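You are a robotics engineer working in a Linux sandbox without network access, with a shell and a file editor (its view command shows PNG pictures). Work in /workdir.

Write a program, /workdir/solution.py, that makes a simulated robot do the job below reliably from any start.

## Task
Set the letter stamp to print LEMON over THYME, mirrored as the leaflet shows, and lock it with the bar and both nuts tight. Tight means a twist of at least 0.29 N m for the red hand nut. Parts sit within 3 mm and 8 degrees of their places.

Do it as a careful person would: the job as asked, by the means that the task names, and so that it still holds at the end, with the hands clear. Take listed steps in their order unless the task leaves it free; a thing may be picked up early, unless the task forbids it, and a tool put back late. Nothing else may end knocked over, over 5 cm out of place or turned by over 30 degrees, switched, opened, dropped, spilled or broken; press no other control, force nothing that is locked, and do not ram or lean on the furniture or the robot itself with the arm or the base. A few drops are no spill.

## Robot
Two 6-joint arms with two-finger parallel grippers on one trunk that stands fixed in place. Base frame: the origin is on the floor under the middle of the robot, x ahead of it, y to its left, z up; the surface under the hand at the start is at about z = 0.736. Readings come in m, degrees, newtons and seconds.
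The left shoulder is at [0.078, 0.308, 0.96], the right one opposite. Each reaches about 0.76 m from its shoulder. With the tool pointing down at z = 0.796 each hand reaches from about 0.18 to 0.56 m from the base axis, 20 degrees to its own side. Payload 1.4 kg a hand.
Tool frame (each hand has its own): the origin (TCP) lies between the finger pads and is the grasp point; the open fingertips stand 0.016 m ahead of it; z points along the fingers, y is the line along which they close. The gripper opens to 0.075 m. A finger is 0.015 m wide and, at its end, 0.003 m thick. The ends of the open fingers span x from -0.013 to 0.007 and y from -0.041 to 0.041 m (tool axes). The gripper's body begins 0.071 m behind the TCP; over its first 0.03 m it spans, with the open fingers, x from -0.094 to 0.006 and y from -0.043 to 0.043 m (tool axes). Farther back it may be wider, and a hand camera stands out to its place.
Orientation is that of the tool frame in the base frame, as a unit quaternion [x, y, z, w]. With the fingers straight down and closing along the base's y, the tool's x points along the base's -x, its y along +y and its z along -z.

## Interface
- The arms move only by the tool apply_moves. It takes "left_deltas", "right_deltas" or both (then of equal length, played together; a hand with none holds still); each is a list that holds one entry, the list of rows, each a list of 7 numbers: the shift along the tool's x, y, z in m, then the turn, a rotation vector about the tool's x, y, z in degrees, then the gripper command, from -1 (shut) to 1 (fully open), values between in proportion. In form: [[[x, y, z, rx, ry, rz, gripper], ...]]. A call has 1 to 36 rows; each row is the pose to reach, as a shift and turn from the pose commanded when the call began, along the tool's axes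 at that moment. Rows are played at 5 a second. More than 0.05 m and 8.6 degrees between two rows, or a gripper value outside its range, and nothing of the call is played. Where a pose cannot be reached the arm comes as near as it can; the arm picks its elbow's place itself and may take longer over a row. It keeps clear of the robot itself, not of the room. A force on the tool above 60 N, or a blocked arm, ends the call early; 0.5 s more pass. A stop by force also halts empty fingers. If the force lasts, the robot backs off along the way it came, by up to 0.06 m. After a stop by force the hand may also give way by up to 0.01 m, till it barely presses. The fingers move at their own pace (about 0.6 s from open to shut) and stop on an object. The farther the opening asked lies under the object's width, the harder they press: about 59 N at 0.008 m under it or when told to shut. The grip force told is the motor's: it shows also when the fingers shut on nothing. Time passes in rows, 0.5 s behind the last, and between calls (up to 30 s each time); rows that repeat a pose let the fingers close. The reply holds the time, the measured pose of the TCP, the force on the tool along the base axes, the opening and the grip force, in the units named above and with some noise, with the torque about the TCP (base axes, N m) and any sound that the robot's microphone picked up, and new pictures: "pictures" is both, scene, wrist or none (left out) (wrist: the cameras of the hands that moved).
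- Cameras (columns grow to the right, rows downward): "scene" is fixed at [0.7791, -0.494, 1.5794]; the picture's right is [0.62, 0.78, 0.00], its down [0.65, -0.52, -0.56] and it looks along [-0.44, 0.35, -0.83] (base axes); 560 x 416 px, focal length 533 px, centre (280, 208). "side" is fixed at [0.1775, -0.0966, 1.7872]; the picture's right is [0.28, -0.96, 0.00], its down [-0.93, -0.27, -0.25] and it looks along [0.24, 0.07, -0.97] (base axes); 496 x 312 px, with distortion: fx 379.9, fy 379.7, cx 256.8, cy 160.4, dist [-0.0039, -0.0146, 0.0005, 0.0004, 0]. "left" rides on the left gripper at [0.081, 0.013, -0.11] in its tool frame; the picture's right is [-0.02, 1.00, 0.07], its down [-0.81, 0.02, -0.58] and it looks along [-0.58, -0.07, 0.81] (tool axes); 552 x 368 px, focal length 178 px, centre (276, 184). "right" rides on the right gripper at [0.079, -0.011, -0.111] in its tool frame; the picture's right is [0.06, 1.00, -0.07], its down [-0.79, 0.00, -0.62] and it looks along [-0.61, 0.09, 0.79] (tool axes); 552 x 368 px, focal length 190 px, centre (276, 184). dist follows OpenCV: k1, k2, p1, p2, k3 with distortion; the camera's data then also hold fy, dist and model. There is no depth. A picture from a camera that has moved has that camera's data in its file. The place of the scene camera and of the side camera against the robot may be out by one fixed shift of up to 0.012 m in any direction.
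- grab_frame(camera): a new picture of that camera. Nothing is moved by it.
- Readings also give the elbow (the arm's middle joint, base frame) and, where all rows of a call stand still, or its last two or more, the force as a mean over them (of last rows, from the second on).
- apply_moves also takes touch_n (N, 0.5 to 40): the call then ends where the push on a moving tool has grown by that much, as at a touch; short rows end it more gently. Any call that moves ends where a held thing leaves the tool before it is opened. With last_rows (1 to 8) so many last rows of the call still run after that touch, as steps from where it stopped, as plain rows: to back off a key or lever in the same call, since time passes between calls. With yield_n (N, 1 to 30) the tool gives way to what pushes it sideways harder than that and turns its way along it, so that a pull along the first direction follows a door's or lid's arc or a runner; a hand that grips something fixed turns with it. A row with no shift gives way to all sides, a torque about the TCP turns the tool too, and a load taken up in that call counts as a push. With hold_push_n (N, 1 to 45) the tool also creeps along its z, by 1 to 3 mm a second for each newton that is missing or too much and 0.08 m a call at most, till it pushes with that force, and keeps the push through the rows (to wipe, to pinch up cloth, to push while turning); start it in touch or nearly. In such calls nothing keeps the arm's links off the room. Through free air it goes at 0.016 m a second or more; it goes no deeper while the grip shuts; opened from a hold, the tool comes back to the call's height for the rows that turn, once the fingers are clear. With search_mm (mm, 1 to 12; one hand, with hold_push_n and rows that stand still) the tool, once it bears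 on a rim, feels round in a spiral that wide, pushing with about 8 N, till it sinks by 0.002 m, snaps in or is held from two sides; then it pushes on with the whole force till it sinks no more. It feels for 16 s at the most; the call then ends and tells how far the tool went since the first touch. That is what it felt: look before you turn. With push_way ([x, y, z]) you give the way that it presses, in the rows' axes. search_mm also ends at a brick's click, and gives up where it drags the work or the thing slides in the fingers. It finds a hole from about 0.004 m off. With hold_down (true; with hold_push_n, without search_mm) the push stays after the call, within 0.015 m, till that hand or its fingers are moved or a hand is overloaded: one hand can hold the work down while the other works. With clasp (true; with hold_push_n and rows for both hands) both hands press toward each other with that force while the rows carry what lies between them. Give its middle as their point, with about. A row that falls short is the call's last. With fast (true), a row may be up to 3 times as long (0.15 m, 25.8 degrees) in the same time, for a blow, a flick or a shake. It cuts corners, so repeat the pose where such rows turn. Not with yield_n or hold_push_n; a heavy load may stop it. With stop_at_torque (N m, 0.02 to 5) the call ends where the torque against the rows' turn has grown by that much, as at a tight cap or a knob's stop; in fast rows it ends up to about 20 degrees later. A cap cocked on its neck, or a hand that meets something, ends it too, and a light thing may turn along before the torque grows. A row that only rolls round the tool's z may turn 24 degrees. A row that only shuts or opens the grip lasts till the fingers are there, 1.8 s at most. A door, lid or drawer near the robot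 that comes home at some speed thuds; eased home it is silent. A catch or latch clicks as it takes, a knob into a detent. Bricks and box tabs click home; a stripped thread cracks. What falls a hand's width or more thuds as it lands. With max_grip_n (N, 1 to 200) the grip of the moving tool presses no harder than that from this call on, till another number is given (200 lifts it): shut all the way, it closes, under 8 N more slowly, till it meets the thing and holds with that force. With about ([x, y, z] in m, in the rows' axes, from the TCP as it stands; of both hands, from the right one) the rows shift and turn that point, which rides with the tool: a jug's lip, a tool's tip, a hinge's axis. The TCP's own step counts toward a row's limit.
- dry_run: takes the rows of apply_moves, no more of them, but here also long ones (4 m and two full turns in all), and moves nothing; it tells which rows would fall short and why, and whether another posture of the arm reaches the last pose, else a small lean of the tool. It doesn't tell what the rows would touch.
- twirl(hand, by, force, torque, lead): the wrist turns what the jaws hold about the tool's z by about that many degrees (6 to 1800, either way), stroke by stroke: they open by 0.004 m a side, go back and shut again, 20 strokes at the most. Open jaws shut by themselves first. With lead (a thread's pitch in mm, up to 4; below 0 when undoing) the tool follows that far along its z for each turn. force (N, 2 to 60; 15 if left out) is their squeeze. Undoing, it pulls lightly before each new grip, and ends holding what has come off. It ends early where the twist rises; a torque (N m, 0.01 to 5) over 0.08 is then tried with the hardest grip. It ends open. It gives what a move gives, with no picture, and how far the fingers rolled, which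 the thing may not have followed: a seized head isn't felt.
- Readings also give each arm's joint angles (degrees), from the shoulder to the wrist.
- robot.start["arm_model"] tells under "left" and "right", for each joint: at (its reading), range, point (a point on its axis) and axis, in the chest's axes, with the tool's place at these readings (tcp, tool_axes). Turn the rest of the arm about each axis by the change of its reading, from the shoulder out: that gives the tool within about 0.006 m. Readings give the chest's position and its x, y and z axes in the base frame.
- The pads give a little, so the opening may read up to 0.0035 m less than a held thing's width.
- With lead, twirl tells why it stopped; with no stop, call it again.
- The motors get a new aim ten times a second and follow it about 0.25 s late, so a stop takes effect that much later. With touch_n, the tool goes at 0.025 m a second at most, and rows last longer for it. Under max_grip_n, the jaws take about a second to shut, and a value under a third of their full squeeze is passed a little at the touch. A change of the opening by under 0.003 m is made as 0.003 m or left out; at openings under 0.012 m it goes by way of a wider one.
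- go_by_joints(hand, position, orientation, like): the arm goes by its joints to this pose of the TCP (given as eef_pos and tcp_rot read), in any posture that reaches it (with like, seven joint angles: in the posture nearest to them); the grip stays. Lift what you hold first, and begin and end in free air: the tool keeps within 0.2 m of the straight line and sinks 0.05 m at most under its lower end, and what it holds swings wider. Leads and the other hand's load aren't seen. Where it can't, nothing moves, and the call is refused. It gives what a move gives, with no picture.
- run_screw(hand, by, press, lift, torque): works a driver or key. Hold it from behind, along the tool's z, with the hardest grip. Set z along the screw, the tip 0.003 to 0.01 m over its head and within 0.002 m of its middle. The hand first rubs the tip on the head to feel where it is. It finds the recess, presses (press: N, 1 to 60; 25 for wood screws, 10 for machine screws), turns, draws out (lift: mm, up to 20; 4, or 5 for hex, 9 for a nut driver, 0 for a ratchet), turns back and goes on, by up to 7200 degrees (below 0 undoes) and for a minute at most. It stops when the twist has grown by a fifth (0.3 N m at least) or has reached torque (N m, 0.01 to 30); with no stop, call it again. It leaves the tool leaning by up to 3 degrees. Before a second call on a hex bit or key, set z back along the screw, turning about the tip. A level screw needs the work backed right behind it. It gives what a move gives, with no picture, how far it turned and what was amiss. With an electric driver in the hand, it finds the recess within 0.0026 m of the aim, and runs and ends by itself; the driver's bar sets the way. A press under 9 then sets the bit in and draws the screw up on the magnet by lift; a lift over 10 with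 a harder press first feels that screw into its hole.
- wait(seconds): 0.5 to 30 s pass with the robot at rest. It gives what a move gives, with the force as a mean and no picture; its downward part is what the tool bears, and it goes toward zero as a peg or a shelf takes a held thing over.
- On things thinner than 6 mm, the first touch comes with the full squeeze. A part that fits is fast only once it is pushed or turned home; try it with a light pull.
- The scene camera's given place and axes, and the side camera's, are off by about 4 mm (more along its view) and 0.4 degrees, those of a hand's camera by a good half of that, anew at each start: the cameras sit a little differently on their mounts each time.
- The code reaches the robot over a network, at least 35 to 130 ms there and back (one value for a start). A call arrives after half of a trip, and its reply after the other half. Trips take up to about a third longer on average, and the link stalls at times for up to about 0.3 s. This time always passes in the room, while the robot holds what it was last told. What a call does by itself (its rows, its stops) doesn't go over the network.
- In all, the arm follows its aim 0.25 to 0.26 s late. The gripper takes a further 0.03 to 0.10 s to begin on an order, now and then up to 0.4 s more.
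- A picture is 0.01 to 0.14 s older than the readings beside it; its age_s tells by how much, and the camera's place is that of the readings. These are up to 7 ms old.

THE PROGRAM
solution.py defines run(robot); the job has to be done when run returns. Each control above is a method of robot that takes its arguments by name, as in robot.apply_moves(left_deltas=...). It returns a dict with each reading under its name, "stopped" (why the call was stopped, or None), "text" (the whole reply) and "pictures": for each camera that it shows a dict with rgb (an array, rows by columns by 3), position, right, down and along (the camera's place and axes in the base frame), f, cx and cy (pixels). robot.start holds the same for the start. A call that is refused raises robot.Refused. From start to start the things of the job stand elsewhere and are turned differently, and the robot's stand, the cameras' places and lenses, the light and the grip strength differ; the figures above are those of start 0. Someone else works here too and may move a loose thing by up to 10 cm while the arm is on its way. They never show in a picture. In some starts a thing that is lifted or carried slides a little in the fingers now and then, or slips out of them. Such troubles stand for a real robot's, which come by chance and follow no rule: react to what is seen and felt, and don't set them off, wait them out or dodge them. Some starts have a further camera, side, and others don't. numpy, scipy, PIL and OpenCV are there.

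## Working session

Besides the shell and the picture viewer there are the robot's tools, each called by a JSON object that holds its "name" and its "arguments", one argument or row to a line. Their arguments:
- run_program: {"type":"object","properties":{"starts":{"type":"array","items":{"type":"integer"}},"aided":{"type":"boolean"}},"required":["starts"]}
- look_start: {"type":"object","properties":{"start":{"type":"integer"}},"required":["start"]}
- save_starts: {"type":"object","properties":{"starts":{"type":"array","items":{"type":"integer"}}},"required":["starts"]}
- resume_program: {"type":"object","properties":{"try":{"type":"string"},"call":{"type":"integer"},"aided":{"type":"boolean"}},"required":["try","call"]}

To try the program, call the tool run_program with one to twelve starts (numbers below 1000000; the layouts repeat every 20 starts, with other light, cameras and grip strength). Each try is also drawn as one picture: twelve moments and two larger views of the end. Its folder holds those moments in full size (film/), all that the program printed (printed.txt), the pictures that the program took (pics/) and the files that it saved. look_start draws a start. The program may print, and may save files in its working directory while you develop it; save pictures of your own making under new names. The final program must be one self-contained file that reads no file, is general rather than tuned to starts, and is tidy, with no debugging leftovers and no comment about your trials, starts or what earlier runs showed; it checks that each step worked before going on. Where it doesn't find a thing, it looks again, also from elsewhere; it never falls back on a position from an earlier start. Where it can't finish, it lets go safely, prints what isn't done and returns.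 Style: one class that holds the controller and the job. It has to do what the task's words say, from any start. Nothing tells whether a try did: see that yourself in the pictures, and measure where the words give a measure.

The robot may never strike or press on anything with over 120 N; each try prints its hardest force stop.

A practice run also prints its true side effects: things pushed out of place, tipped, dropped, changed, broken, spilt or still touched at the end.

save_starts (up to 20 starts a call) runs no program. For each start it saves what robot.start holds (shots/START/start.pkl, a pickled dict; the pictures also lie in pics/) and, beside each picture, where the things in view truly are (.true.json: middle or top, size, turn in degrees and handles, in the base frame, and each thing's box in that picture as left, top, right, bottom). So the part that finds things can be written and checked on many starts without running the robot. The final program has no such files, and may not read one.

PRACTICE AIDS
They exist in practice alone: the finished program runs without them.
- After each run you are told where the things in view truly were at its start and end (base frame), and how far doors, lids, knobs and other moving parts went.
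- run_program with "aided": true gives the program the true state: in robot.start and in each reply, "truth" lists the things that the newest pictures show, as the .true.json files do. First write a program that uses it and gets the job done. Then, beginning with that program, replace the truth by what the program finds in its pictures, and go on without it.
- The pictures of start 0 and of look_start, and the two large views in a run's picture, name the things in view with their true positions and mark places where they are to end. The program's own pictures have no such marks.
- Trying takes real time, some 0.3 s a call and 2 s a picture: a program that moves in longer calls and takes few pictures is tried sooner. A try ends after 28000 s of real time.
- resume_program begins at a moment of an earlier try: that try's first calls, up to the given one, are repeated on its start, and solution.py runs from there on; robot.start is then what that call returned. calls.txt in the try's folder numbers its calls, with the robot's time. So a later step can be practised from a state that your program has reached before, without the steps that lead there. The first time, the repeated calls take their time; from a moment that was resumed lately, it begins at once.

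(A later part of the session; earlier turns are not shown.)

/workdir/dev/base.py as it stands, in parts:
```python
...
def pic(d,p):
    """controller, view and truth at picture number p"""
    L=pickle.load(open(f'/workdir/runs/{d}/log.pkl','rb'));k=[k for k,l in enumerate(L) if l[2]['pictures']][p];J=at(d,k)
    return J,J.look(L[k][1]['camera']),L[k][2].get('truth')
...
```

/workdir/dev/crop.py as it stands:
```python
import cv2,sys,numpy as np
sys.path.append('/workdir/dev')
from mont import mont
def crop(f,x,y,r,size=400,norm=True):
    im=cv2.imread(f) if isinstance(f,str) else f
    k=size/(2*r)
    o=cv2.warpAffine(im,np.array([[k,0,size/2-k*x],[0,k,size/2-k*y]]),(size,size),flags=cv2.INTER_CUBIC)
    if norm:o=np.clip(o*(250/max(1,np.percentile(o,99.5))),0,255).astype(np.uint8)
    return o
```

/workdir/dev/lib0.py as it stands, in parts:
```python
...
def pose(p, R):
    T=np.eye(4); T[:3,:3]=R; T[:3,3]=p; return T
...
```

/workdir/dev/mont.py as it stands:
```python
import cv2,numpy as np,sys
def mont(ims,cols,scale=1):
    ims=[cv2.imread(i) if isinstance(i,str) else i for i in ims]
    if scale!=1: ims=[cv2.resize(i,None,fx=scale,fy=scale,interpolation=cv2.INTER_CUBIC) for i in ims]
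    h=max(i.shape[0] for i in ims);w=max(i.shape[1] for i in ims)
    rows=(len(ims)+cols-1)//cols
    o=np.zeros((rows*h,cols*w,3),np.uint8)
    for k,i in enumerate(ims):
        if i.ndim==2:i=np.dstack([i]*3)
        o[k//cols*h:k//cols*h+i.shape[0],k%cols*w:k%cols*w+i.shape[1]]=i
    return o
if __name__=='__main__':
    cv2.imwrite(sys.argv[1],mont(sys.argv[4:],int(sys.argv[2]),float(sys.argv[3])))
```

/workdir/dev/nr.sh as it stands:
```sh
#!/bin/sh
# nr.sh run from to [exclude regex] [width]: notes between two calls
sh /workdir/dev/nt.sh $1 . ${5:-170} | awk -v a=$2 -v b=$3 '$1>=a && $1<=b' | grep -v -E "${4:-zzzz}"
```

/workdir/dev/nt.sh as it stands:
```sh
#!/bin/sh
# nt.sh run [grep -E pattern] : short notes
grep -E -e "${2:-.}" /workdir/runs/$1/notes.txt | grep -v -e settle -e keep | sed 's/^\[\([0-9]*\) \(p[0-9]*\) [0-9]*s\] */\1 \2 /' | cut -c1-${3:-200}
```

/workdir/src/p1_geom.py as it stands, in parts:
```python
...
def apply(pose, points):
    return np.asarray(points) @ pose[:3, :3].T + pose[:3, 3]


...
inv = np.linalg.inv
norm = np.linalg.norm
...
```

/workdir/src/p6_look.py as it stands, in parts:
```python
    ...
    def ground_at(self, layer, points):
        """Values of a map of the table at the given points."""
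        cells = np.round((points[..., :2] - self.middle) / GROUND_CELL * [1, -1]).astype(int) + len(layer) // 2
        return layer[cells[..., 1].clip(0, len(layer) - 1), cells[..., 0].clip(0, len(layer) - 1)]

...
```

```bash
cd /workdir; cat src/p3_vision.py | sed -n 200,394p
```

```text
    """The picture laid on the level plane through `centre`: colours, mask and the place of each cell."""
    steps = np.arange(-round(reach / cell), round(reach / cell) + 1) * cell
    places = np.dstack(np.meshgrid(steps, -steps) + (np.zeros((len(steps),) * 2),)) + centre
    return *sample(view, places), places


def plan_sketch(shape, pose, centre, eye, count, cell, ground=0.9):
    """What plan_view would show of a shape on a plain ground, seen from `eye`."""
    offset = (eye - centre) / cell
    lens = np.array([[offset[2], 0, count + offset[0]], [0, offset[2], count - offset[1]], [0, 0, 1]])
    size = (2 * count + 1,) * 2
    faces = render(shape, inv(shift(*eye) @ turn(0, 180)) @ pose, lens, size, 4)
    colours = np.vstack([(ground,) * 3, shape.colours[shape.shade]]).astype(np.float32)
    return blur(cv2.resize(colours.take(faces, 0), size, interpolation=cv2.INTER_AREA), 0.9)


def peaks(scores, least, radius, count):
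    rows, columns = np.nonzero((scores > least) & (scores == cv2.dilate(scores, disc(radius))))
    return sorted(zip(rows, columns), key=lambda at: -scores[at])[:count]


def seek(view, shape, poses, height, reach, cell, count=1, by_edges=False, least=0.25):
    """Rough poses: each of `poses` is slid over the level plane at `height`, by up to `reach`."""
    def tones(light, clear):
        tone = np.log(light) @ np.float32([[0, 1, 0], [0.6, -1, -1], [0, 0, 1]])
        return (tone - masked_blur(tone, clear, 4.0)) * clear[..., None]

    centre = np.array([*poses[:, :2, 3].mean(0), height])
    half = int(norm(carry_points(poses, shape.points)[..., :2] - centre[:2], axis=2).max() / cell) + 7
    light, clear, places = plan_view(view, centre, reach + half * cell, cell)
    image, scores = edge_field(np.log(light), FAINT_EDGE) * clear[..., None] if by_edges else tones(light, clear), []
    for pose in poses:
        sketch = plan_sketch(shape, pose, centre, view.pose[:3, 3], half, cell, 4.0 if by_edges else 0.9)
        if by_edges:
            pattern = edge_field(np.log(sketch))
            scores.append(cv2.matchTemplate(image, pattern, cv2.TM_CCORR) / (norm(pattern, axis=2).sum() + 1e-6))
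        else:
            pattern = tones(sketch, np.ones(sketch.shape[:2], bool))
            covered = cv2.dilate((abs(sketch - 0.9).max(2) > 0.05).astype(np.float32), disc(4))
            energy = cv2.matchTemplate((image**2).sum(2) + 0.02, covered, cv2.TM_CCORR)
            scores.append(cv2.matchTemplate(image, pattern, cv2.TM_CCORR) / np.sqrt(energy) / (norm(pattern) + 1e-6))
    best, scores = np.argmax(scores, 0), np.max(scores, 0)
    return [(scores[at], shift(*places[half:, half:][at] - centre) @ poses[best[at]]) for at in peaks(scores, least, 5, count)]


def inking(light):
    """How much darker each cell of a plan view is than its surroundings; wide dark areas don't count."""
    grey = np.sqrt(light.mean(2))
    return 1 - grey / cv2.morphologyEx(grey, cv2.MORPH_CLOSE, disc(3))


@lru_cache(maxsize=None)
def letter_patterns():
    """Every letter at every turn, as seen from straight above."""
    keys = list(product(STROKES, range(0, 360, 12)))
    top = np.array([0, 0, SIZE["block"][2] * MM])
    patterns = -np.sqrt([plan_sketch(shape_of(letter, 1.0), turn(2, yaw), top, top * 100, 8, MM).mean(2)[disc(8) > 0]
                         for letter, yaw in keys])
    patterns -= patterns.mean(1, keepdims=True)
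    return keys, patterns / norm(patterns, axis=1, keepdims=True)


def seek_letters(view, centre, reach, scale):
    """For each spot round `centre` (on the table) that looks like an upright block, its likeliest letters and poses."""
    rise = np.array([0, 0, (STEM + 1) * scale * MM])
    light, clear, places = plan_view(view, centre + rise, reach + 0.01, scale * MM)
    grey = inking(light)
    sight = places - view.pose[:3, 3]
    steep = norm(sight[..., :2], axis=2) < -1.6 * sight[..., 2]
    inside = cv2.erode(clear.astype(np.uint8), disc(8), borderValue=0) > 0
    rows, columns = np.nonzero((blur(grey, 3.0) > 0.035) & steep & inside)
    windows = np.lib.stride_tricks.sliding_window_view(grey, (17, 17))[rows - 8, columns - 8][:, disc(8) > 0]
    windows = windows - windows.mean(1, keepdims=True)
    keys, patterns = letter_patterns()
    match = (windows / (norm(windows, axis=1, keepdims=True) + 1e-6)) @ patterns.T
    scores, index = np.zeros(grey.shape, np.float32), np.zeros(grey.shape, int)
    scores[rows, columns], index[rows, columns] = match.max(1), np.arange(len(rows))
    spots = []
    for row, column in peaks(scores, 0.6, 6, 25):
        around = np.s_[row - 3:row + 4, column - 3:column + 4]
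        local = match[index[around].ravel()] * (scores[around].reshape(-1, 1) > 0)
        by_turn = local.max(0).reshape(len(STROKES), -1)
        by_turn = (by_turn * (by_turn >= ndimage.maximum_filter1d(by_turn, 5, mode="wrap"))).ravel()
        spots.append([(keys[k][0], shift(*places[around].reshape(-1, 3)[local[:, k].argmax()] - rise) @ turn(2, keys[k][1]))
                      for k in np.argsort(-by_turn)[:4] if by_turn[k] > by_turn.max() - 0.15])
    return spots


def lying_poses(centre, scale):
    """A block that has fallen on either of its sides at `centre`, at every turn."""
    length, width, height = np.multiply(SIZE["block"], scale * MM)
    sides = [shift(-height / 2, 0, length / 2) @ turn(1, 90), shift(0, height / 2, 0.55 * width) @ turn(0, 100)]
    return [shift(*centre) @ turn(2, np.arange(0, 360, 15)) @ side for side in sides]


def guises_of(kind):
    return (kind, "?") if kind == "block" else (kind,)


def sight(view, kind, centre, reach, scale, doubt=0.1):
    """All upright blocks, lying blocks ("?"), nuts or bars that a picture shows within `reach` of a point under them.

    `doubt` is how many degrees the camera's tilt may be off.
    """
    def guesses(poses, height, cell, count):
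        found = seek(view, shape_of(kind, scale), poses, centre[2] + height * scale * MM, reach, cell, count, kind == "?")
        return [[(kind, pose)] for likeness, pose in found if likeness > 0.45]

    def judged(name, pose):
        match = match_part(view, name, scale, pose, (6, 6, 2 * doubt, doubt, doubt, 10))
        edges = match.strokes * max(match.outline, 0)**0.5 / 0.45 if name in STROKES else match.outline / 0.6
        return altered(match, quality=match.quality * np.clip(edges, 0, 1)**2)

    if kind == "block":
        spots = seek_letters(view, centre, reach, scale)
    elif kind == "?":
        spots = [spot for poses in lying_poses(centre, scale) for spot in guesses(poses, SIZE["block"][0], 0.0012, 8)]
    else:
        step, cell = (15, 0.0015) if kind == "nut" else (5, 0.003)
        spots = guesses(shift(*centre) @ turn(2, np.arange(0, SYMMETRY[kind], step)), SIZE[kind][2], cell, 4)
    sightings = []
    for likeliest, *others in spots:
        matches = [judged(*likeliest)]
        matches += [judged(*other) for other in others if matches[0].score > 0.3]
        sightings.append(max(matches, key=lambda match: match.quality))
    return [sighting for sighting in sightings if sighting.quality > (0.35 if kind == "block" else 0.5)]


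def align_ends(view, pose, scale):
    """Slides the pose of the bar along its length until the ends that are in view lie where its colour ends."""
    length, _, height = np.multiply(SIZE["bar"], scale * MM)
    steps, eye, slides = np.arange(-40, 41) * 0.5 * MM, (inv(pose) @ view.pose)[0, 3], []
    for end in (-1, 1):
        points = np.stack(grid(end * (length / 2 + steps), [-4 * MM, 4 * MM], [height * (end * eye < length / 2)]), 1)
        light, clear = sample(view, apply(pose, points).reshape(-1, 2, 3))
        profile = light.mean(1)
        yellow = np.log(profile[:, 0] / profile[:, 2])
        level = max(np.median(yellow[-20:]) + 0.35, 0.6 * min(np.median(yellow[10:35]), 2))
        rough = np.cumsum((yellow - level).clip(-0.35, 0.35)).argmax()
        near = abs(steps - steps[rough]) < 4 * MM
        if clear.any(1)[near].all() and 4 < rough < len(steps) - 5:
            slides.append(end * np.average(steps, weights=near * norm(np.gradient(profile, axis=0), axis=1)**2 + 1e-15))
    return pose @ shift(np.mean(slides or 0))


def match_part(view, name, scale, guess, spread, stages=(1,), fitted=()):
    """A sighting: the fit of a named part, with its pose in the camera's frame and its quality from 0 to 1.

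    The bar gleams unevenly, so it is fitted by its hue alone; in the hand's shadow, the stamp is judged by its edges.
    """
    shape = shape_of(name, scale, fitted)
    if name == "bar":
        hues = altered(view, light=0.5 * (view.light + 1e-4) / (view.light.max(2, keepdims=True) + 1e-4))
        pose = align_ends(view, fit(hues, shape, guess, spread, (4, 2, 1), 3).pose, scale)
        match = fit(hues, shape, pose, [0.01] * 6, (2,))
    else:
        match = fit(view, shape, guess, spread, stages)
    least, most = TINT[kind_of(name)]
    quality = match.score * (match.detail if name in STROKES else 0.9) * ((match.tint > least) & (match.tint < most)).all()
    if name == "stamp":
        quality = max(quality, 0.7 * min(match.outline, match.strokes) * (match.seen > 0.4))
    return altered(match, name=name, view=view, scale=scale, local=inv(view.pose) @ match.pose, quality=quality)


def mosaic(views, centre, cell, measure):
    """Median over the views of a measure that is taken on the logarithm of their plan views, and the cells' places."""
    plans = []
    for view in views:
        light, clear, places = plan_view(view, centre, 0.6, cell)
        ahead, values = apply(inv(view.pose), places), np.atleast_3d(measure(np.log(light)))
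        clear = (cv2.erode(clear.astype(np.uint8), disc(2)) > 0) & (norm(ahead, axis=2) < 0.48) & (ahead[..., 2] > 0.05)
        plans.append(np.ma.masked_array(values, np.broadcast_to(~clear[..., None], values.shape)))
    return np.ma.median(np.ma.stack(plans), 0).filled(0).squeeze(), places


def standing_out(tone):
    """How much each cell differs from its surroundings; straight edges don't count."""
    levels = (255 + 40 * tone).clip(0, 255).astype(np.uint8)
    return blur(cv2.absdiff(levels, cv2.medianBlur(levels, 15)).max(2) / 40, 1.0).clip(0, 1)


def shows_part(view, name, pose, scale):
    """Whether a nut lies a little above that pose, or a block there reads as this letter, the right way up."""
    def likeness(letter, yaw):
        sketch = plan_sketch(shape_of(letter, 1.0), turn(2, yaw), top, (inv(pose) @ view.pose)[:3, 3] / scale, 7, MM)
        return cv2.matchTemplate(np.sqrt(light.mean(2)), np.sqrt(sketch[:, 1:-1].mean(2)), cv2.TM_CCOEFF_NORMED).max()

    if name == "nut":
        ring = np.insert(circle(7.5, count=24), 2, SIZE["nut"][2] + 4, axis=1)
        light, clear = sample(view, apply(pose, ring[None] * scale * MM))
        note("  red", np.sort(np.log(light[..., 0] / light[..., 1]).ravel())[::4], clear.mean())
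        return np.mean(clear & (light[..., 0] > 2.5 * light[..., 1])) > 0.7
    top = np.array([0, 0, (STEM + 1) * MM])
    light, clear, _ = plan_view(altered(view, pose=inv(pose) @ view.pose), top * scale, 0.009 * scale, scale * MM)
    return clear[3:-3, 3:-3].all() and likeness(name, 0) > max(0.6, *(likeness(*key) for key in product(STROKES, (0, 180)))) - 0.08
```

```bash
cd /workdir; cat src/p7_plan.py; cat src/p5_job.py
```

```text
    # ------------------------------------------------------------ planning

    def room_at(self, points, without=None, trust=0.0):
        """Distance from points to the nearest thing; the stamp counts as high as its type."""
        room = np.full(points.shape[:-1], 1.0)
        for thing in self.things:
            if thing is not without and thing.trust > trust:
                size = self.size_of(thing.name) * ([1, 1, 1.8] if thing.name == "stamp" else 1)
                room = np.minimum(room, gap(points, thing.pose, size))
        return room

    def effort(self, hand, poses):
        """Cost of bringing the tool to each pose and of lifting it from there; infinite where it can't be done."""
        cost, steep = np.full(poses.shape[:-2], np.inf), poses[..., 2, 2] < -0.55
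        poses = poses[steep]
        there, lifted = (strain(hand, self.joints_for(hand, shift(z=rise) @ poses)) for rise in (0, 0.03))
        cost[steep] = there + 0.3 * lifted + 2 * (1 + poses[:, 2, 2]) + np.where(self.in_bounds(hand, poses), 0, np.inf)
        for failed in self.arms[hand].failures:
            cost[steep] += 2 * np.exp(-(((poses - failed) / [0.7, 0.7, 0.7, 0.03])**2).sum((1, 2)))
        return cost

    def crowding(self, poses, opening, thing):
        """Cost of how near the open hand comes to other things and to the set type at each pose."""
        points = carry_points(poses, gripper_points(opening))
        room = self.room_at(points, thing)
        if self.fitted:
            room = np.minimum(room, gap(points, self.stamp.pose, self.size_of("stamp") * [0.45, 0.63, 1.8]))
        return (np.maximum(0.012 - room.min(-1), 0) / 0.004)**3

    def feeling_effort(self, hand, poses, thing, opening):
        """Cost of lowering the open fingers from each grasp of a thing until they press on the surface under it."""
        deep = shift(z=lowest(thing.pose, self.corners_of(thing.name)) - lowest(poses, finger_corners(1, 0)) - 0.005) @ poses
        return self.effort(hand, deep) + self.crowding(deep, opening, thing)

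    def opening_for(self, thing, width):
        """The opening with which the fingers go down round a thing; they have to clear a block's foot."""
        return max(width, self.size_of("block")[1] * (thing.name in STROKES)) + FINGER_ROOM

    def bracing_effort(self, hand, seat, stamps):
        """The poses in which a hand may brace the stamp for a nut, and their costs, for each pose of the stamp."""
        stamps = stamps @ turn(2, 180 * (seat[1] < 0))
        poses, askew = stamps[:, None] @ braces(self.scale), 1 + stamps[:, 1, 0] * np.sign(ARM_BASE[hand][1])
        return poses, self.effort(hand, poses) + (5 * askew[:, None])**2

    def fitting_effort(self, hand, seat, stamps):
        """Cost of fitting a part with each grip, for each pose of the stamp."""
        grips, place = grips_of(kind_of(seat[0]), self.scale), self.seat_pose(seat, stamps)
        usable = np.isfinite(grips.fitting)

        def effort(poses):
            return self.effort(hand, poses[:, None] @ grips.poses[usable])

        cost = np.tile(grips.fitting, (len(stamps), 1))
        if seat[0] == "nut":
            cost[:, usable] += 2 * effort(upright(hand, place))
        elif seat[0] == "bar":
            cost[:, usable] += effort(place) + effort(place @ turn(1, BAR_PITCH)) + self.effort(hand, self.on_far_end(stamps))[:, None]
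        else:
            cost[:, usable] += effort(place) + np.minimum(*(effort(place @ dipped(self.scale, side, 0, 0, 0)) for side in (-1, 1)))
        return cost

    def tightening_effort(self, hand, seat, stamps):
        return self.fitting_effort(hand, seat, stamps).min(1) + self.bracing_effort(other_than(hand), seat, stamps)[1].min(1)

    def stamp_path(self, berth):
        return between(self.stamp.pose, berth, np.linspace(0, 1, 9))

    def room_by_path(self, points, berth):
        return np.min([gap(points, pose, self.size_of("stamp")) for pose in self.stamp_path(berth)], 0)

    def resting_places(self, thing):
        """Poses in which a part could be put down for a while, and their costs."""
        spots = self.ground.places[::5, ::5][self.ground.footing[::5, ::5] > 0.02]
        spots = spots + np.outer(self.ground_at(self.ground.mats, spots), [0, 0, MAT * MM])
        attitudes = turn(2, np.arange(0, 360, 15))
        if thing.pose[2, 2] < 0.7:
            lying = shift(*-self.middle_of(thing)[:2], -lowest(thing.pose, self.corners_of(thing.name))) @ thing.pose
            attitudes = np.concatenate([attitudes, attitudes @ lying])
        poses = shift(*spots.T)[:, None] @ attitudes
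        length = self.size_of(thing.name)[0] / 2 - 0.01
        points = carry_points(poses, np.outer(np.linspace(-length, length, 7) if thing.name == "bar" else [0], [1, 0, 0]))
        room = np.minimum.reduce([self.room_at(points, thing), self.room_by_path(points, self.berth),
                                  self.ground_at(self.ground.footing, points) + 0.012]).min(-1)
        cost = (np.maximum(0.055 - room, 0) / 0.02)**2 + (np.maximum(0.03 - room, 0) / 0.003)**2 + (spots[:, 1:2] / 0.45)**6
        cost[room < 0.021] = np.inf
        tiles = np.round(spots[:, :2] / 0.06) @ [1, 100]
        order = np.argsort(cost.min(1) + 0.1 * spots[:, 0])
        chosen = order[np.unique(tiles[order], return_index=True)[1]]
        usable = np.isfinite(cost[chosen])
        return poses[chosen][usable], cost[chosen][usable]

    def reach_effort(self, thing, poses):
        """Cost of the easiest grip on a part in each of the poses."""
        grips, period = grips_of(kind_of(thing.name), self.scale), SYMMETRY.get(thing.name, 360)
        angles = np.arange(0, 360, 10 if thing.name == "nut" else period)[:, None]
        grasps = poses[:, None, None] @ turn(2, angles) @ grips.poses
        return np.min([self.effort(hand, grasps) + grips.carrying + (wrap(angles, period) / 7)**2 for hand in HANDS], (0, 2, 3))

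    def plan_rake(self, thing):
        """The hand that rakes a part nearer, the pose against the part that lays its shut fingers over the far edge, and the way."""
        hand = min(HANDS, key=lambda hand: norm(self.middle_of(thing) - ARM_BASE[hand]))
        outward = turn(2, heading(self.middle_of(thing) - ARM_BASE[hand]))
        points = apply(inv(outward) @ thing.pose, shape_of(thing.name, self.scale).points)
        edge = outward @ shift(points[:, 0].max() + 0.005, np.median(points[:, 1]), points[:, 2].max())
        tilts, rolls = grid((45, 50, 55), range(-100, 101, 10))
        poses = edge @ turn(1, -tilts) @ turn(2, rolls) @ DOWN @ shift(z=-TIP)
        efforts = self.effort(hand, poses) + self.crowding(poses, SHUT, thing)
        angles, lengths = grid(range(-20, 21, 10), (0.03, 0.045, 0.06, 0.075))
        ways = (outward @ turn(2, angles) @ shift(-lengths))[:, :3, 3]
        path = self.middle_of(thing) + ways[:, None] * np.linspace(0, 1.3, 9)[:, None]
        room = np.minimum(self.room_at(path, thing).min(1), self.ground_at(self.ground.footing, path[:, 6]) + 0.012)
        costs = self.reach_effort(thing, shift(*ways.T) @ thing.pose).clip(0, 20) + (np.maximum(0.04 - room, 0) / 0.005)**2 + abs(angles) / 20
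        note("rake", thing.name, hand, efforts.min(), tilts[efforts.argmin()], rolls[efforts.argmin()], costs.min(), ways[costs.argmin()])
        return SimpleNamespace(hand=hand, grip=inv(thing.pose) @ poses[efforts.argmin()], way=ways[costs.argmin()], cost=efforts.min())

    def plan(self, thing, seat, direct=True):
        """The best hand and grip for a part, and where to put it down if it can't go to its seat in that grip.

        Putting down costs more each time, so that a part is not passed round for ever.
        """
        grips = grips_of(kind_of(thing.name), self.scale)
        turns = turn(2, np.arange(0, 360, SYMMETRY.get(thing.name, 360)))
        holds = np.concatenate([grips.poses] * len(HANDS))
        opening, relay_cost = grips.widths.max() + FINGER_ROOM, RELAY_COST * max(self.relays, 1)

        def efforts(poses):
            return np.concatenate([self.effort(hand, poses[..., None, :, :] @ grips.poses) + grips.carrying for hand in HANDS], -1)

        slacks = np.array([0, -10, 10, -20, 20] if thing.name != "bar" and thing.pose[2, 2] > 0.7 else [0])
        starts = (thing.pose @ turns[:, None] @ turn(2, slacks)).reshape(-1, 4, 4)
        takes = efforts(starts) + np.tile(slacks / 7, len(turns))[:, None]**2
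        which, ways = np.nonzero(np.isfinite(takes))
        grasps = starts[which] @ holds[ways]
        feeling = [self.feeling_effort(hand, grasps, thing, self.opening_for(thing, grips.widths.max())) for hand in HANDS]
        takes[which, ways] += self.crowding(grasps, opening, thing) + np.minimum(np.choose(ways // len(grips.poses), feeling) / 6, 2)**2
        fits = np.concatenate([self.fitting_effort(hand, seat, self.berth[None])[0] for hand in HANDS])
        take = takes.min(0)
        choices = [((take + fits).min() if direct else np.inf, (take + fits).argmin(), None)]
        if choices[0][0] > take.min() + fits.min() + relay_cost or not direct:
            spots, spot_costs = self.resting_places(thing)
            rests = np.stack([efforts(spots @ other) for other in turns], 1) + spot_costs[:, None, None]
            onward = fits
            for _ in range(3):
                retakes = (rests + onward).reshape(len(spots), len(turns) * len(fits))
                relays = relay_cost + rests[:, 0] + np.minimum(retakes.min(1, keepdims=True), 12 * relay_cost)
                onward = np.minimum(fits, relays.min(0, initial=np.inf))
            best = np.argsort((take + relays).min(1))[:300]
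            spots, total, (same, later) = spots[best], (take + relays)[best], divmod(retakes[best].argmin(1), len(fits))
            costs = total.min(1) + self.crowding(spots @ holds[total.argmin(1)], opening, thing)
            costs += np.minimum(self.crowding(spots @ turns[same] @ holds[later], opening, thing), relay_cost)
            choices += zip(costs, total.argmin(1), spots)
        cost, way, spot = min(choices, key=lambda choice: choice[0])
        hand, k = divmod(way, len(grips.poses))
        same, slack = divmod(takes[:, way].argmin(), len(slacks))
        thing.pose = thing.pose @ turns[same]
        note("plan", thing.name, HANDS[hand], "cost", cost, "take", take[way], "grip", k, "slack", slacks[slack], "tilt", np.degrees(np.arccos(-(thing.pose @ grips.poses[k])[2, 2].clip(-1, 1))), "direct" if spot is None else spot[:2, 3])
        return SimpleNamespace(hand=HANDS[hand], grip=grips.poses[k], slack=slacks[slack], width=grips.widths[k], spot=spot, cost=cost)

    def seat_effort(self, seat, stamps):
        """Cost of a seat's work for each pose of the stamp."""
        effort = self.tightening_effort if seat[0] == "nut" else lambda *arguments: self.fitting_effort(*arguments).min(1)
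        return np.array([effort(hand, seat, stamps) for hand in HANDS])

    def workload(self, stamps):
        """Cost of the rest of the job for each pose of the stamp.

        A part on the far side has to be handed over, and the stamp can be moved again once the type, the bar or a nut is in.
        """
        costs = {}
        for seat in self.pending():
            places = [thing.pose[:3, 3] for thing in self.things if thing.name == seat[0]] or [self.stamp.pose[:3, 3]]
            far = [[np.mean(norm((places - ARM_BASE[hand])[:, :2], axis=1) > 0.55)] for hand in HANDS]
            costs[seat] = (self.seat_effort(seat, stamps) + 0.5 * RELAY_COST * np.array(far)).min(0)
        setting = [costs.pop(seat) for seat in TYPE_SEATS if seat in costs]
        locking = np.minimum(sum(costs.values()), next(iter(costs.values())) + 3 * RELAY_COST)
        return sum(setting) + np.minimum(locking, 2 * RELAY_COST if setting else np.inf)

    def in_the_way(self, berth):
        return [thing for thing in self.things if thing is not self.stamp and thing.trust and self.room_by_path(
            apply(thing.pose, box_points(*self.corners_of(thing.name)[[4, 1]], 0.03)), berth).min() < 0.012]

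    def burden_of(self, thing):
        """Cost of moving a thing out of the way; spare type is to stay where it is."""
        spare = thing.trust > 0.6 and thing.name in STROKES and thing.name not in "".join(ROWS)
        return self.burdens.get(thing.name, RELAY_COST * (50 if spare else 0.7))

    def rim_of(self, stamps):
        """Points round the stamp's foot in each pose."""
        length, width, _ = self.size_of("stamp")
        return carry_points(stamps, box_points((-length / 2, -width / 2, 0.002), (length / 2, width / 2, 0.002), 0.02))

    def footing_of(self, stamps):
        """How far within the bare table the stamp stands in each pose."""
        return self.ground_at(self.ground.footing * (1 - self.ground.mats), self.rim_of(stamps)).min(-1)

    def overhangs(self):
        return self.ground_at(self.ground.inside, self.rim_of(self.stamp.pose)).min() < 0

    def choose_berth(self):
        """The best place for the stamp, and the hand and grip that carry it there; with the bar on, it is slid by its type."""
        sliding = BAR_SEAT in self.fitted
        grips = grips_of("type" if sliding else "stamp", self.scale)
        spots = self.ground.places[::4, ::4][(self.ground.footing * (1 - self.ground.mats))[::4, ::4] > 0.04]
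        berths = (shift(*spots.T)[:, None] @ turn(2, np.arange(0, 360, 10))).reshape(-1, 4, 4)
        berths = berths[self.footing_of(berths) > 0.006]
        work = self.workload(shift(0.008) @ berths) + (np.maximum(0.03 - self.footing_of(berths), 0) / (0.018 if sliding else 0.009))**2
        best = np.argsort(work)[:400]
        berths, work, choices = berths[best], work[best], []
        for _ in range(1 if self.fitted else 2):
            start = self.stamp.pose = self.stamp.pose @ turn(2, 0 if self.fitted else 180)
            choices.append((self.workload(start[None])[0] + RELAY_COST * (10 * self.overhangs() - 1), start, start, None, 0))
            way = norm(to_vector(inv(start) @ berths) * [8, 8, 8, 0, 0, 0.02], axis=1)
            way += [sum(map(self.burden_of, self.in_the_way(berth))) for berth in berths]
            if sliding:
                way += [2 * RELAY_COST * (self.footing_of(self.stamp_path(berth)) == 0).sum() for berth in berths]
            for hand in HANDS:
                take = (self.effort(hand, start @ grips.poses) + grips.carrying
                        + self.crowding(start @ grips.poses, grips.widths[0] + FINGER_ROOM, self.stamp))
                cost = (work + way)[:, None] + take + self.effort(hand, berths[:, None] @ grips.poses)
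                which, k = np.unravel_index(cost.argmin(), cost.shape)
                choices.append((cost.min(), start, berths[which], hand, k))
        cost, self.stamp.pose, self.berth, hand, k = min(choices, key=lambda choice: choice[0])
        note("berth", cost, "work", self.workload(self.berth[None]), self.berth[:2, 3], heading(self.berth[:, 0]), "from", self.stamp.pose[:2, 3], heading(self.stamp.pose[:, 0]), hand, k, [t.name for t in self.in_the_way(self.berth)])
        if np.isinf(cost):
            raise RuntimeError("the stamp can't be brought within reach")
        return SimpleNamespace(hand=hand, grip=grips.poses[k], slack=0, width=grips.widths[k], spot=self.berth)


# ---------------------------------------------------------------- the controller and the job

OPEN, SHUT = 0.075, 0.0
FINGER_ROOM = 0.016
ROUGH_TABLE_HEIGHT = 0.736
TRAVEL_HEIGHT = 0.072
GROUND_CELL = 0.004
RELAY_COST = 4.0
TIGHT = 0.42
PATIENCE = 6000
PARK = {hand: shift(0.28, 1.15 * ARM_BASE[hand][1], 0.95) @ DOWN for hand in HANDS}


class StampSetter:
    """A step that meets a setback raises InterruptedError and is begun again; RuntimeError gives the job up."""

    def __init__(self, robot):
        self.robot, self.reply = robot, robot.start
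        self.table, self.scale = ROUGH_TABLE_HEIGHT, 1.0
        self.things, self.fitted, self.tight, self.arms = [], (), (), {}
        self.stamp = self.berth = self.ground = self.middle = None
        self.limits, self.relays, self.burdens = (0.5, -0.4, 0.4), 0, {}
        for hand in HANDS:
            mount = inv(self.read_pose(hand)) @ camera_pose(robot.grab_frame(camera=hand)["pictures"][hand])
            self.arms[hand] = SimpleNamespace(aim=self.read_pose(hand), opening=OPEN, given_mount=mount, parked=False,
                                              errors=USUAL_ERRORS, trim=np.zeros(6), adrift=False,
                                              load=None, failures=[])

    # ------------------------------------------------------------ readings

    def read_pose(self, hand):
        pose = shift(*self.reply[hand + "_eef_pos"])
        pose[:3, :3] = Rotation.from_quat(self.reply[hand + "_tcp_rot"]).as_matrix()
        return pose

    def true_pose(self, hand, joints):
        return forward(hand, joints + joint_error(self.arms[hand].errors, joints))

    def tool(self, hand):
        return self.true_pose(hand, inverse(hand, self.read_pose(hand)))

    def joints_for(self, hand, poses):
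        joints, errors = inverse(hand, poses), self.arms[hand].errors
        return joints - joint_error(errors, joints - joint_error(errors, joints))

    def mount(self, hand):
        arm = self.arms[hand]
        return arm.given_mount @ from_vector(arm.errors[10:] * VECTOR_UNIT)

    def size_of(self, name):
        return np.multiply(SIZE[kind_of(name)], self.scale * MM)

    def corners_of(self, name, margin=0.0):
        length, width, height = self.size_of(name)
        return np.array([(*p, z) for p in rectangle(length + 2 * margin, width + 2 * margin) for z in (-margin, height + margin)])

    def seat_pose(self, seat, stamp=None):
        return (self.stamp.pose if stamp is None else stamp) @ shift(*np.multiply(seat[1:], self.scale * MM))

    def pending(self):
        """The seats that are not done with, in their order."""
        return [seat for seat in SEATS if seat not in (self.tight if seat[0] == "nut" else self.fitted)]

    def look(self, hand):
        """A picture from a hand's camera, without the fingers and the gripper's body."""
        tool, opening = self.tool(hand), self.reply[hand + "_opening"]
        view = make_view(self.robot.grab_frame(camera=hand)["pictures"][hand], tool @ self.mount(hand))
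        body = list(product((-0.09, 0.014), (-0.048, 0.048), (-0.066, -0.16)))
        for corners in (finger_corners(-1, opening), finger_corners(1, opening), body):
            hide(view, apply(tool, corners))
        view.hand, view.joints = hand, inverse(hand, self.read_pose(hand))
        return view

    # ------------------------------------------------------------ moving

    def play(self, hand, joints, **options):
        """Runs through rows of joint angles; False if one of the stops in `options` ended them early."""
        arm = self.arms[hand]
        poses = forward(hand, np.clip(joints + arm.trim, JOINT_LOW - 4, JOINT_HIGH + 4))
        for first in range(0, len(poses), 36):
            part = poses[first:first + 36]
            rows = [[*row, 2 * arm.opening / OPEN - 1] for row in to_vector(inv(arm.aim) @ part).tolist()]
            self.reply = self.robot.apply_moves(**{hand + "_deltas": [rows]}, fast=not options, **options)
            ended = self.reply["stopped"] or "out of reach" in self.reply["text"]
            arm.aim, arm.parked = part[-1], False
            for halted in HANDS if ended else ():
                self.arms[halted].aim, self.arms[halted].adrift = self.read_pose(halted), True
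            if arm.load and self.reply[hand + "_opening"] < 0.4 * arm.load.width:
                raise InterruptedError("the load slipped out")
            if ended and not options:
                raise InterruptedError(self.reply["stopped"] or "out of reach")
            if ended:
                return False
        return True

    def restate_aim(self, hand):
        """After a stop it is only roughly known where the arms aim; this makes it exact again."""
        arm = self.arms[hand]
        with suppress(self.robot.Refused):
            self.reply = self.robot.go_by_joints(
                hand=hand, position=arm.aim[:3, 3].tolist(), like=list(self.reply[hand + "_joint angles"]),
                orientation=Rotation.from_matrix(arm.aim[:3, :3]).as_quat().tolist())
            arm.adrift = self.reply["stopped"]
        note("  restated", arm.adrift, to_vector(inv(arm.aim) @ self.read_pose(hand)) / VECTOR_UNIT)

    def set_fingers(self, hand, opening):
        """Opens or shuts the fingers, with the arm's aim eased to where the arm is."""
        arm, joints = self.arms[hand], inverse(hand, self.read_pose(hand))
        if norm((arm.aim - self.read_pose(hand))[:3, 3]) > 0.002 and opening > arm.opening:
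            self.play(hand, [joints])
        arm.opening = opening
        self.play(hand, [joints, joints])

    def follow(self, hand, poses, **options):
        """Moves the tool through poses; each joint's aim leads by what its friction and its delay (in rows) hold it back."""
        joints = self.joints_for(hand, np.concatenate([[self.tool(hand)], poses, poses[-1:]]))
        steps = np.diff(joints, axis=0)
        lead = JOINT_FRICTION * np.clip(steps[:-1] / 0.002, -1, 1) + JOINT_DELAY * steps[1:]
        return self.play(hand, joints[1:-1] + lead, **options)

    def glide(self, hand, *goals, speed=0.06):
        """Moves the tool along straight lines; a long way down goes slowly and ends where the tool meets something."""
        guard = {"touch_n": 30} if (self.tool(hand) - goals[-1])[2, 3] > 0.028 else {}
        lines = []
        for begin, end in zip((self.tool(hand), *goals), goals):
            way = norm(to_vector(inv(begin) @ end) * [1, 1, 1, MM, MM, MM])
            lines.append(between(begin, end, ease(round(2.5 + 5 * way / (0.024 if guard else speed)))[1:]))
        if not self.follow(hand, np.concatenate(lines), **guard):
            raise InterruptedError("the hand met something")

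    def settle(self, hand, goal, tolerance=0.001):
        """Brings the tool to a pose in free air, learning how far its joints rest off their aims; gives the miss."""
        arm = self.arms[hand]
        for _ in range(3):
            q0 = inverse(hand, self.read_pose(hand))  #dev
            self.glide(hand, goal)
            short = self.joints_for(hand, goal) - inverse(hand, self.read_pose(hand))
            note("  settle", (goal - self.tool(hand))[:3, 3] * 1000, "dq", self.joints_for(hand, goal) - q0, "res", short, "trim", arm.trim)
            miss = norm((goal - self.tool(hand))[:3, 3])
            if miss < 0.007:
                arm.trim = np.clip(arm.trim + TRIM_GAIN * short.clip(-0.7, 0.7), -3 * TRIM_GAIN, 3 * TRIM_GAIN)
            if miss < tolerance:
                break
        return miss

    def riding_points(self, hand):
        """Outermost points of a hand and of its load, in the tool's frame."""
        arm = self.arms[hand]
        parts = [HAND_OUTLINE, finger_corners(-1, arm.opening), finger_corners(1, arm.opening)]
        if arm.load:
            parts.append(apply(arm.load.held, self.corners_of(arm.load.name)))
        return np.concatenate(parts)

    def raised(self, hand, pose):
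        """The pose above this one from which a hand may travel; where room is short there, it lies a little aside."""
        rise, offsets = max(0.0, self.table + TRAVEL_HEIGHT - lowest(pose, self.riding_points(hand))), spiral(0.003, 1000)
        poses = shift(*offsets.T, rise) @ pose
        return poses[(strain(hand, self.joints_for(hand, poses)) + norm(offsets, axis=1) / 0.035).argmin()]

    def rise(self, hand):
        tool = self.tool(hand)
        above = self.raised(hand, tool)
        way = (above - tool)[:3, 3]
        if way[2] > 0.005:
            clear = [shift(z=min(way[2], 0.03)) @ tool] if norm(way[:2]) > 0.004 else []
            self.glide(hand, *clear, above, speed=0.1)

    def travel(self, hand, goal):
        """Goes by the joints to a pose in free air, clear of the trunk and no lower than the straight line."""
        if goal is not PARK[hand]:
            self.park(other_than(hand))
        self.rise(hand)
        if self.arms[hand].adrift:
            self.restate_aim(hand)
        begin, end = inverse(hand, self.arms[hand].aim), self.joints_for(hand, goal)
        for count in range(2, 80):
            share = ease(count)
            poses = self.true_pose(hand, begin + share[:, None] * (end - begin))
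            low = lowest(poses, self.riding_points(hand))
            poses[:, 2, 3] += np.maximum(low[0] + share * (low[-1] - low[0]) - low, 0)
            poses[:, 0, 3] += np.maximum(0.015 - trunk_room(hand, self.joints_for(hand, poses)), 0)
            steps = to_vector(inv(poses[:-1]) @ poses[1:])
            if max(norm(steps[:, :3], axis=1).max() / 0.05, norm(steps[:, 3:], axis=1).max() / 21) < min(count / 7, 1)**2:
                break
        self.play(hand, self.joints_for(hand, np.concatenate([poses[1:], poses[-1:]])))

    def move_over(self, hand, pose):
        self.travel(hand, self.raised(hand, pose))

    def park(self, hand):
        if not self.arms[hand].parked:
            self.travel(hand, PARK[hand])
            self.arms[hand].parked = True

    def in_bounds(self, hand, poses):
        """Whether the hand keeps off the other hand, the table and whatever stands round the things."""
        x, y, z = np.moveaxis(carry_points(poses, HAND_OUTLINE), -1, 0)
        far, right, left = self.limits
        return ((x < far + 0.3 * (z - self.table)) & (y > right) & (y < left)
                & (y * np.sign(ARM_BASE[hand][1]) > -0.22) & (z > self.table)).all(-1)

    def widen_limits(self, *places):
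        for x, y, _ in places:
            far, right, left = self.limits
            self.limits = max(far, x + 0.025), min(right, y - 0.08), max(left, y + 0.08)

    def view_from_above(self, hands, spot, distance, floor, roll=None):
        """A picture of a spot by the hand that is best placed, with no part of it under `floor`; None if out of reach."""
        tilts, rolls, ahead, aside = grid(range(-20, 61, 10), range(-100, 101, 20), (5, 15, 25), range(-45, 46, 15))
        choices = []
        for hand in hands:
            poses = turn(2, heading(spot - ARM_BASE[hand])) @ turn(1, -tilts) @ turn(2, rolls) @ DOWN
            rays = (poses @ turn(1, -ahead) @ turn(0, aside))[:, :3, 2]
            poses[:, :3, 3] = spot - poses[:, :3, :3] @ self.mount(hand)[:3, 3]
            away = (self.table + floor - lowest(poses, self.riding_points(hand))) / np.maximum(-rays[:, 2], 1e-3)
            away = np.maximum(away, distance)
            poses[:, :3, 3] -= rays * away[:, None]
            change = rolls - (-inverse(hand, self.arms[hand].aim)[5] if roll is None else roll)
            cost = (5 * away + 5 * (1 + rays[:, 2]) + abs(change) / 120 + (aside / 60)**2 + ((ahead - 15) / 25)**2
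                    + 0.2 * strain(hand, self.joints_for(hand, poses)) + np.where(self.in_bounds(hand, poses), 0, np.inf))
            choices.append((cost.min(), hand, poses[cost.argmin()]))
        cost, hand, pose = min(choices)
        if np.isinf(cost):
            return None
        self.rise(hand)
        self.arms[hand].opening = SHUT if self.arms[hand].load else OPEN
        self.travel(hand, pose)
        return self.look(hand)
```

```bash
cd /workdir; sh dev/nr.sh 044_start217 595 670 "" 170 | head -70; cat dev/base.py; cat dev/pv.py
```

```text
595 p161 near R 0.02 [[R 0.7]]
595 p161 at (6,11,-1;-0)
597 p162 near Y 0.02 [[A 0.9]]
597 p162 at (1,1,-1;1)
599 p163 near A 0.02 [[A 0.85]]
599 p163 at (1,3,-1;0)
601 p164 near ? 0.02 []
604 p165 near ? 0.02 []
606 p166 near ? 0.02 []
608 p167 near ? 0.02 []
610 p168 near ? 0.02 []
612 p169 near ? 0.02 []
614 p170 near ? 0.02 []
616 p171 near ? 0.02 []
619 p172 near ? 0.02 []
622 p173 near ? 0.02 []
625 p174 near ? 0.02 []
628 p175 near ? 0.02 []
630 p176 near ? 0.02 []
632 p177 near ? 0.02 [[? 0.64]]
632 p177 at (FALSE)
634 p178 near ? 0.02 []
636 p179 near ? 0.02 []
638 p180 near ? 0.02 []
641 p181 near ? 0.02 []
643 p182 near ? 0.02 []
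645 p183 near ? 0.02 []
648 p184 near ? 0.02 []
650 p185 near ? 0.02 []
652 p186 near ? 0.02 []
654 p187 near ? 0.02 []
656 p188 near ? 0.02 []
658 p189 near ? 0.02 []
660 p190 near ? 0.02 []
662 p191 near ? 0.02 []
664 p192 near ? 0.02 []
666 p193 near ? 0.02 []
668 p194 near ? 0.02 []
import os;os.environ['OMP_NUM_THREADS']='1';os.environ['OPENBLAS_NUM_THREADS']='1'
import glob,pickle,sys,time
_s=''.join(open(_f).read() for _f in sorted(glob.glob('/workdir/src/p*.py')));open('/tmp/all.py','w').write(_s);exec(compile(_s,'/tmp/all.py','exec'))
sys.path.append('/workdir/dev')
from mont import mont
from crop import crop
cv2.setNumThreads(1)
np.set_printoptions(precision=2,suppress=True,linewidth=200)
def meas(o,h):
    T=shift(*o[h+'_eef_pos']);T[:3,:3]=Rotation.from_quat(o[h+'_tcp_rot']).as_matrix();return T
def show(l,size=None,m=None):
    im=(255*(l/(m or np.percentile(l,99.5))).clip(0,1)**(1/2.2)).astype(np.uint8)[...,::-1]
    if size: k=size/max(im.shape);im=cv2.resize(im,None,fx=k,fy=k,interpolation=cv2.INTER_CUBIC)
    return np.ascontiguousarray(im)
def tname(t):
    n=t['name'];return 'stamp' if 'stamp block' in n else 'nut' if 'nut' in n else 'bar' if 'bar' in n else n[7].upper() if 'block' in n else 'mat'
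def label(im,s): cv2.putText(im,s,(2,12),0,.42,(255,0,0),1);return im
class End(BaseException): pass
class Replay:
    class Refused(Exception): pass
    def __init__(s,d,stop=None):
        s.d=d if '/' in d else '/workdir/runs/'+d;s.log=pickle.load(open(s.d+'/log.pkl','rb'))[:stop];s.k=0;s.np=-1;s.N=sorted({int(os.path.basename(f).split('_')[0]) for f in glob.glob(s.d+'/pics/*.png')});s.start=s.next('start',{})
    def next(s,n,kw):
        if s.k>=len(s.log): raise End('log ended')
        m,k,o=s.log[s.k]
        if m!=n or set(k)!=set(kw) or k.get('camera')!=kw.get('camera'): raise End(f'diverged at {s.k}: {m} {list(k)} vs {n} {list(kw)}')
        s.k+=1;o=dict(o)
        if o['pictures']:
            s.np+=1;o['pictures']={c:dict(p,rgb=cv2.imread(f'{s.d}/pics/{s.N[s.np]:03d}_{c}.png')[...,::-1]) for c,p in o['pictures'].items()}
        return o
    def __getattr__(s,n): return lambda **kw:s.next(n,kw)
QUIET=False
def note(*a):
    if not QUIET: print(*[np.round(x,2).tolist() if isinstance(x,(float,np.ndarray,np.floating)) else x for x in a])
def versus(*a): return ''
def keep(*a): pass
def snap(*a): pass
def restore(*a): return False
def seated(*a): return ''
def states(d):
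    F=open(f'/workdir/runs/{d}/states.pkl','rb');S=[]
    try:
        while 1:S.append(pickle.load(F))
    except EOFError: return S
def at(d,call):
    """controller with the last state kept before that call, whose next robot call is number `call`"""
    J=StampSetter.__new__(StampSetter);vars(J).update([s for c,s in states(d) if c<call][-1]);R=J.robot=Replay(d)
    R.k=call;R.np=sum(bool(l[2]['pictures']) for l in R.log[:call])-1;J.reply=[l[2] for l in R.log[:call] if l[0]!='grab_frame'][-1];return J
def pic(d,p):
    """controller, view and truth at picture number p"""
    L=pickle.load(open(f'/workdir/runs/{d}/log.pkl','rb'));k=[k for k,l in enumerate(L) if l[2]['pictures']][p];J=at(d,k)
    return J,J.look(L[k][1]['camera']),L[k][2].get('truth')
def truepose(t): return shift(*t['centre'][:2],t['foot_top_z'][0])@turn(2,t['yaw'])
def pair(m,s='',size=300):
    a,b,u=m.debug;k=np.percentile(a,99.5);ims=[]
    for x in (a,b*(0.3+0.7*u[...,None])):
        im=np.zeros((size,size,3),np.uint8);y=show(x,size,k)[:size,:size];im[:y.shape[0],:y.shape[1]]=y;ims.append(im)
    return label(np.hstack(ims),s)
# pv.py run mode n...   pictures by their number p..; mode f=full, c=crop round the fingers
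import sys,glob,os;sys.path.append('/workdir/dev')
from crop import *
d='/workdir/runs/'+sys.argv[1];F=sorted(glob.glob(d+'/pics/*.png'),key=lambda f:int(os.path.basename(f).split('_')[0]));N=sorted({int(os.path.basename(f).split('_')[0]) for f in F});ims=[]
for n in sys.argv[3:]:
    f=[f for f in F if int(os.path.basename(f).split('_')[0])==N[int(n)]][0]
    im=cv2.imread(f) if sys.argv[2]=='f' else crop(f,276,165,{'c':55,'m':100}[sys.argv[2]],330)
    cv2.putText(im,n,(2,14),0,.5,(255,0,0),1);ims.append(im)
cv2.imwrite('/workdir/dev/a.png',mont(ims,min(len(ims),2 if sys.argv[2]=='f' else 4)))
```

```bash
cd /workdir; cat > dev/t74.py <<'E'
exec(open('/workdir/dev/base.py').read())
QUIET=True
d='044_start217'
J,v,t=pic(d,164)
for th in J.things: print(th.name,round(th.trust,2),th.pose[:2,3],'foot',round(float(J.ground_at(J.ground.footing,th.pose[:3,3])),3),'inside',round(float(J.ground_at(J.ground.inside,th.pose[:3,3])),3), J.ground_at(J.ground.mats,th.pose[:3,3]))
print(J.limits)
for p in range(164,196):
    J,v,t=pic(d,p)
    c=apply(inv(v.pose),np.array([0.435,-0.451,J.table+0.02]))
    print(p,v.hand,v.pose[:3,3],c, norm(c))
E
python3 dev/t74.py
```

```text
stamp 1.0 [ 0.52 -0.22] foot 0.116 inside 0.123 0
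bar 1.0 [ 0.44 -0.27] foot 0.044 inside 0.049 0
nut 1.31 [ 0.75 -0.21] foot 0.004 inside 0.351 0
nut 0.61 [ 0.47 -0.39] foot 0.077 inside 0.084 0
R 0.38 [0.67 0.1 ] foot 0.034 inside 0.27 1
Y 0.22 [0.6  0.03] foot 0.044 inside 0.2 1
? 0.0 [0.4  0.15] foot 0.0 inside -0.004 0
? 0.0 [ 0.91 -0.15] foot 0.0 inside 0.517 0
? 0.0 [ 0.89 -0.2 ] foot 0.0 inside 0.498 0
? 0.0 [ 0.56 -0.51] foot 0.0 inside 0.172 1
? 0.0 [ 0.69 -0.51] foot 0.0 inside 0.304 1
? 0.0 [ 0.69 -0.36] foot 0.008 inside 0.303 1
? 0.0 [ 0.44 -0.45] foot 0.048 inside 0.054 0
? 0.0 [ 0.9  -0.39] foot 0.0 inside 0.508 0
? 0.0 [0.68 0.17] foot 0.008 inside 0.275 1
? 0.0 [ 0.91 -0.31] foot 0.0 inside 0.522 0
? 0.0 [0.55 0.16] foot 0.012 inside 0.148 1
? 0.0 [ 0.42 -0.48] foot 0.012 inside 0.031 0
? 0.0 [ 0.57 -0.05] foot 0.008 inside 0.174 1
? 0.0 [ 0.56 -0.36] foot 0.004 inside 0.171 1
? 0.0 [0.56 0.05] foot 0.008 inside 0.159 1
? 0.0 [0.4 0.1] foot 0.0 inside -0.006 0
? 0.0 [ 0.7  -0.04] foot 0.008 inside 0.302 1
? 0.0 [ 0.4  -0.13] foot 0.0 inside 0.0 0
? 0.0 [ 0.39 -0.04] foot 0.0 inside -0.01 0
? 0.0 [ 0.83 -0.11] foot 0.0 inside 0.436 0
? 0.0 [ 0.62 -0.07] foot 0.012 inside 0.222 0
? 0.0 [ 0.85 -0.41] foot 0.0 inside 0.461 0
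? 0.0 [ 0.84 -0.07] foot 0.0 inside 0.439 0
? 0.0 [ 0.81 -0.25] foot 0.0 inside 0.42 0
? 0.0 [ 0.82 -0.22] foot 0.0 inside 0.423 0
? 0.0 [ 0.81 -0.32] foot 0.0 inside 0.414 0
? 0.0 [ 0.8  -0.35] foot 0.0 inside 0.411 0
? 0.0 [ 0.83 -0.18] foot 0.0 inside 0.43 0
? 0.0 [ 0.85 -0.02] foot 0.0 inside 0.445 0
(np.float64(0.7714120099977864), np.float64(-0.669), np.float64(0.291))
164 left [0.41 0.16 0.95] [0.23 0.35 0.48] 0.6394935497859993
165 right [ 0.68 -0.29  0.96] [ 0.35  0.02 -0.05] 0.35004168945527386
166 right [ 0.71 -0.29  0.95] [ 0.34  0.07 -0.11] 0.364670181303146
167 right [ 0.54 -0.54  0.96] [ 0.17 -0.01  0.15] 0.23208615845669323
168 right [ 0.63 -0.52  0.95] [0.25 0.09 0.01] 0.27077635847071063
169 right [ 0.65 -0.39  0.96] [ 0.29 -0.02  0.04] 0.29646415787676833
170 right [ 0.44 -0.46  0.94] [ 0.02 -0.11  0.14] 0.17618912015105412
171 right [ 0.69 -0.44  0.95] [ 0.29  0.1  -0.05] 0.31436186543567946
172 left [0.65 0.22 0.96] [0.01 0.48 0.55] 0.729591212288794
173 right [ 0.66 -0.4   0.96] [0.3  0.04 0.01] 0.2992740788384989
174 left [0.48 0.18 0.92] [-0.53  0.1   0.37] 0.6511579101450214
175 right [ 0.37 -0.48  0.95] [ 0.04 -0.07  0.17] 0.19095880402613205
176 right [ 0.58 -0.09  0.96] [ 0.4  -0.15 -0.06] 0.4360205446235303
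177 right [ 0.56 -0.37  0.95] [ 0.16 -0.15  0.09] 0.23351300405501255
178 right [ 0.54 -0.33  0.94] [-0.18 -0.08  0.12] 0.2322468512126403
179 right [ 0.53 -0.4   0.94] [ 0.11 -0.17  0.02] 0.19963104008510454
180 right [ 0.5  -0.36  0.92] [-0.03 -0.18  0.01] 0.18405746302119444
181 left [0.57 0.09 0.96] [0.18 0.27 0.49] 0.5886867478719632
182 left [0.41 0.11 0.95] [0.43 0.21 0.35] 0.5899766332191021
183 left [0.63 0.03 0.94] [0.01 0.34 0.43] 0.5446839994971714
184 right [ 0.39 -0.14  0.95] [-0.21 -0.29 -0.  ] 0.36221616296449066
185 right [ 0.37 -0.08  0.95] [-0.21 -0.36 -0.06] 0.42001670137516367
186 right [ 0.7  -0.19  0.94] [ 0.33  0.07 -0.22] 0.4035259494595301
187 right [ 0.6  -0.12  0.96] [ 0.4  -0.09 -0.09] 0.4184661170472288
188 right [ 0.69 -0.44  0.94] [ 0.27  0.12 -0.09] 0.3054468126819954
189 right [ 0.68 -0.13  0.94] [ 0.35  0.05 -0.27] 0.4421394756641416
190 right [ 0.7  -0.3   0.95] [ 0.33  0.05 -0.12] 0.3546306982041625
191 right [ 0.68 -0.3   0.95] [ 0.34  0.01 -0.06] 0.34498183851636377
192 right [ 0.69 -0.36  0.95] [ 0.31  0.06 -0.08] 0.32689397385911995
193 right [ 0.69 -0.38  0.95] [ 0.3   0.07 -0.06] 0.3148393280321389
194 right [ 0.68 -0.25  0.93] [ 0.3   0.06 -0.18] 0.35675601680250507
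195 right [ 0.68 -0.16  0.95] [ 0.38  0.04 -0.19] 0.425737954550325
```

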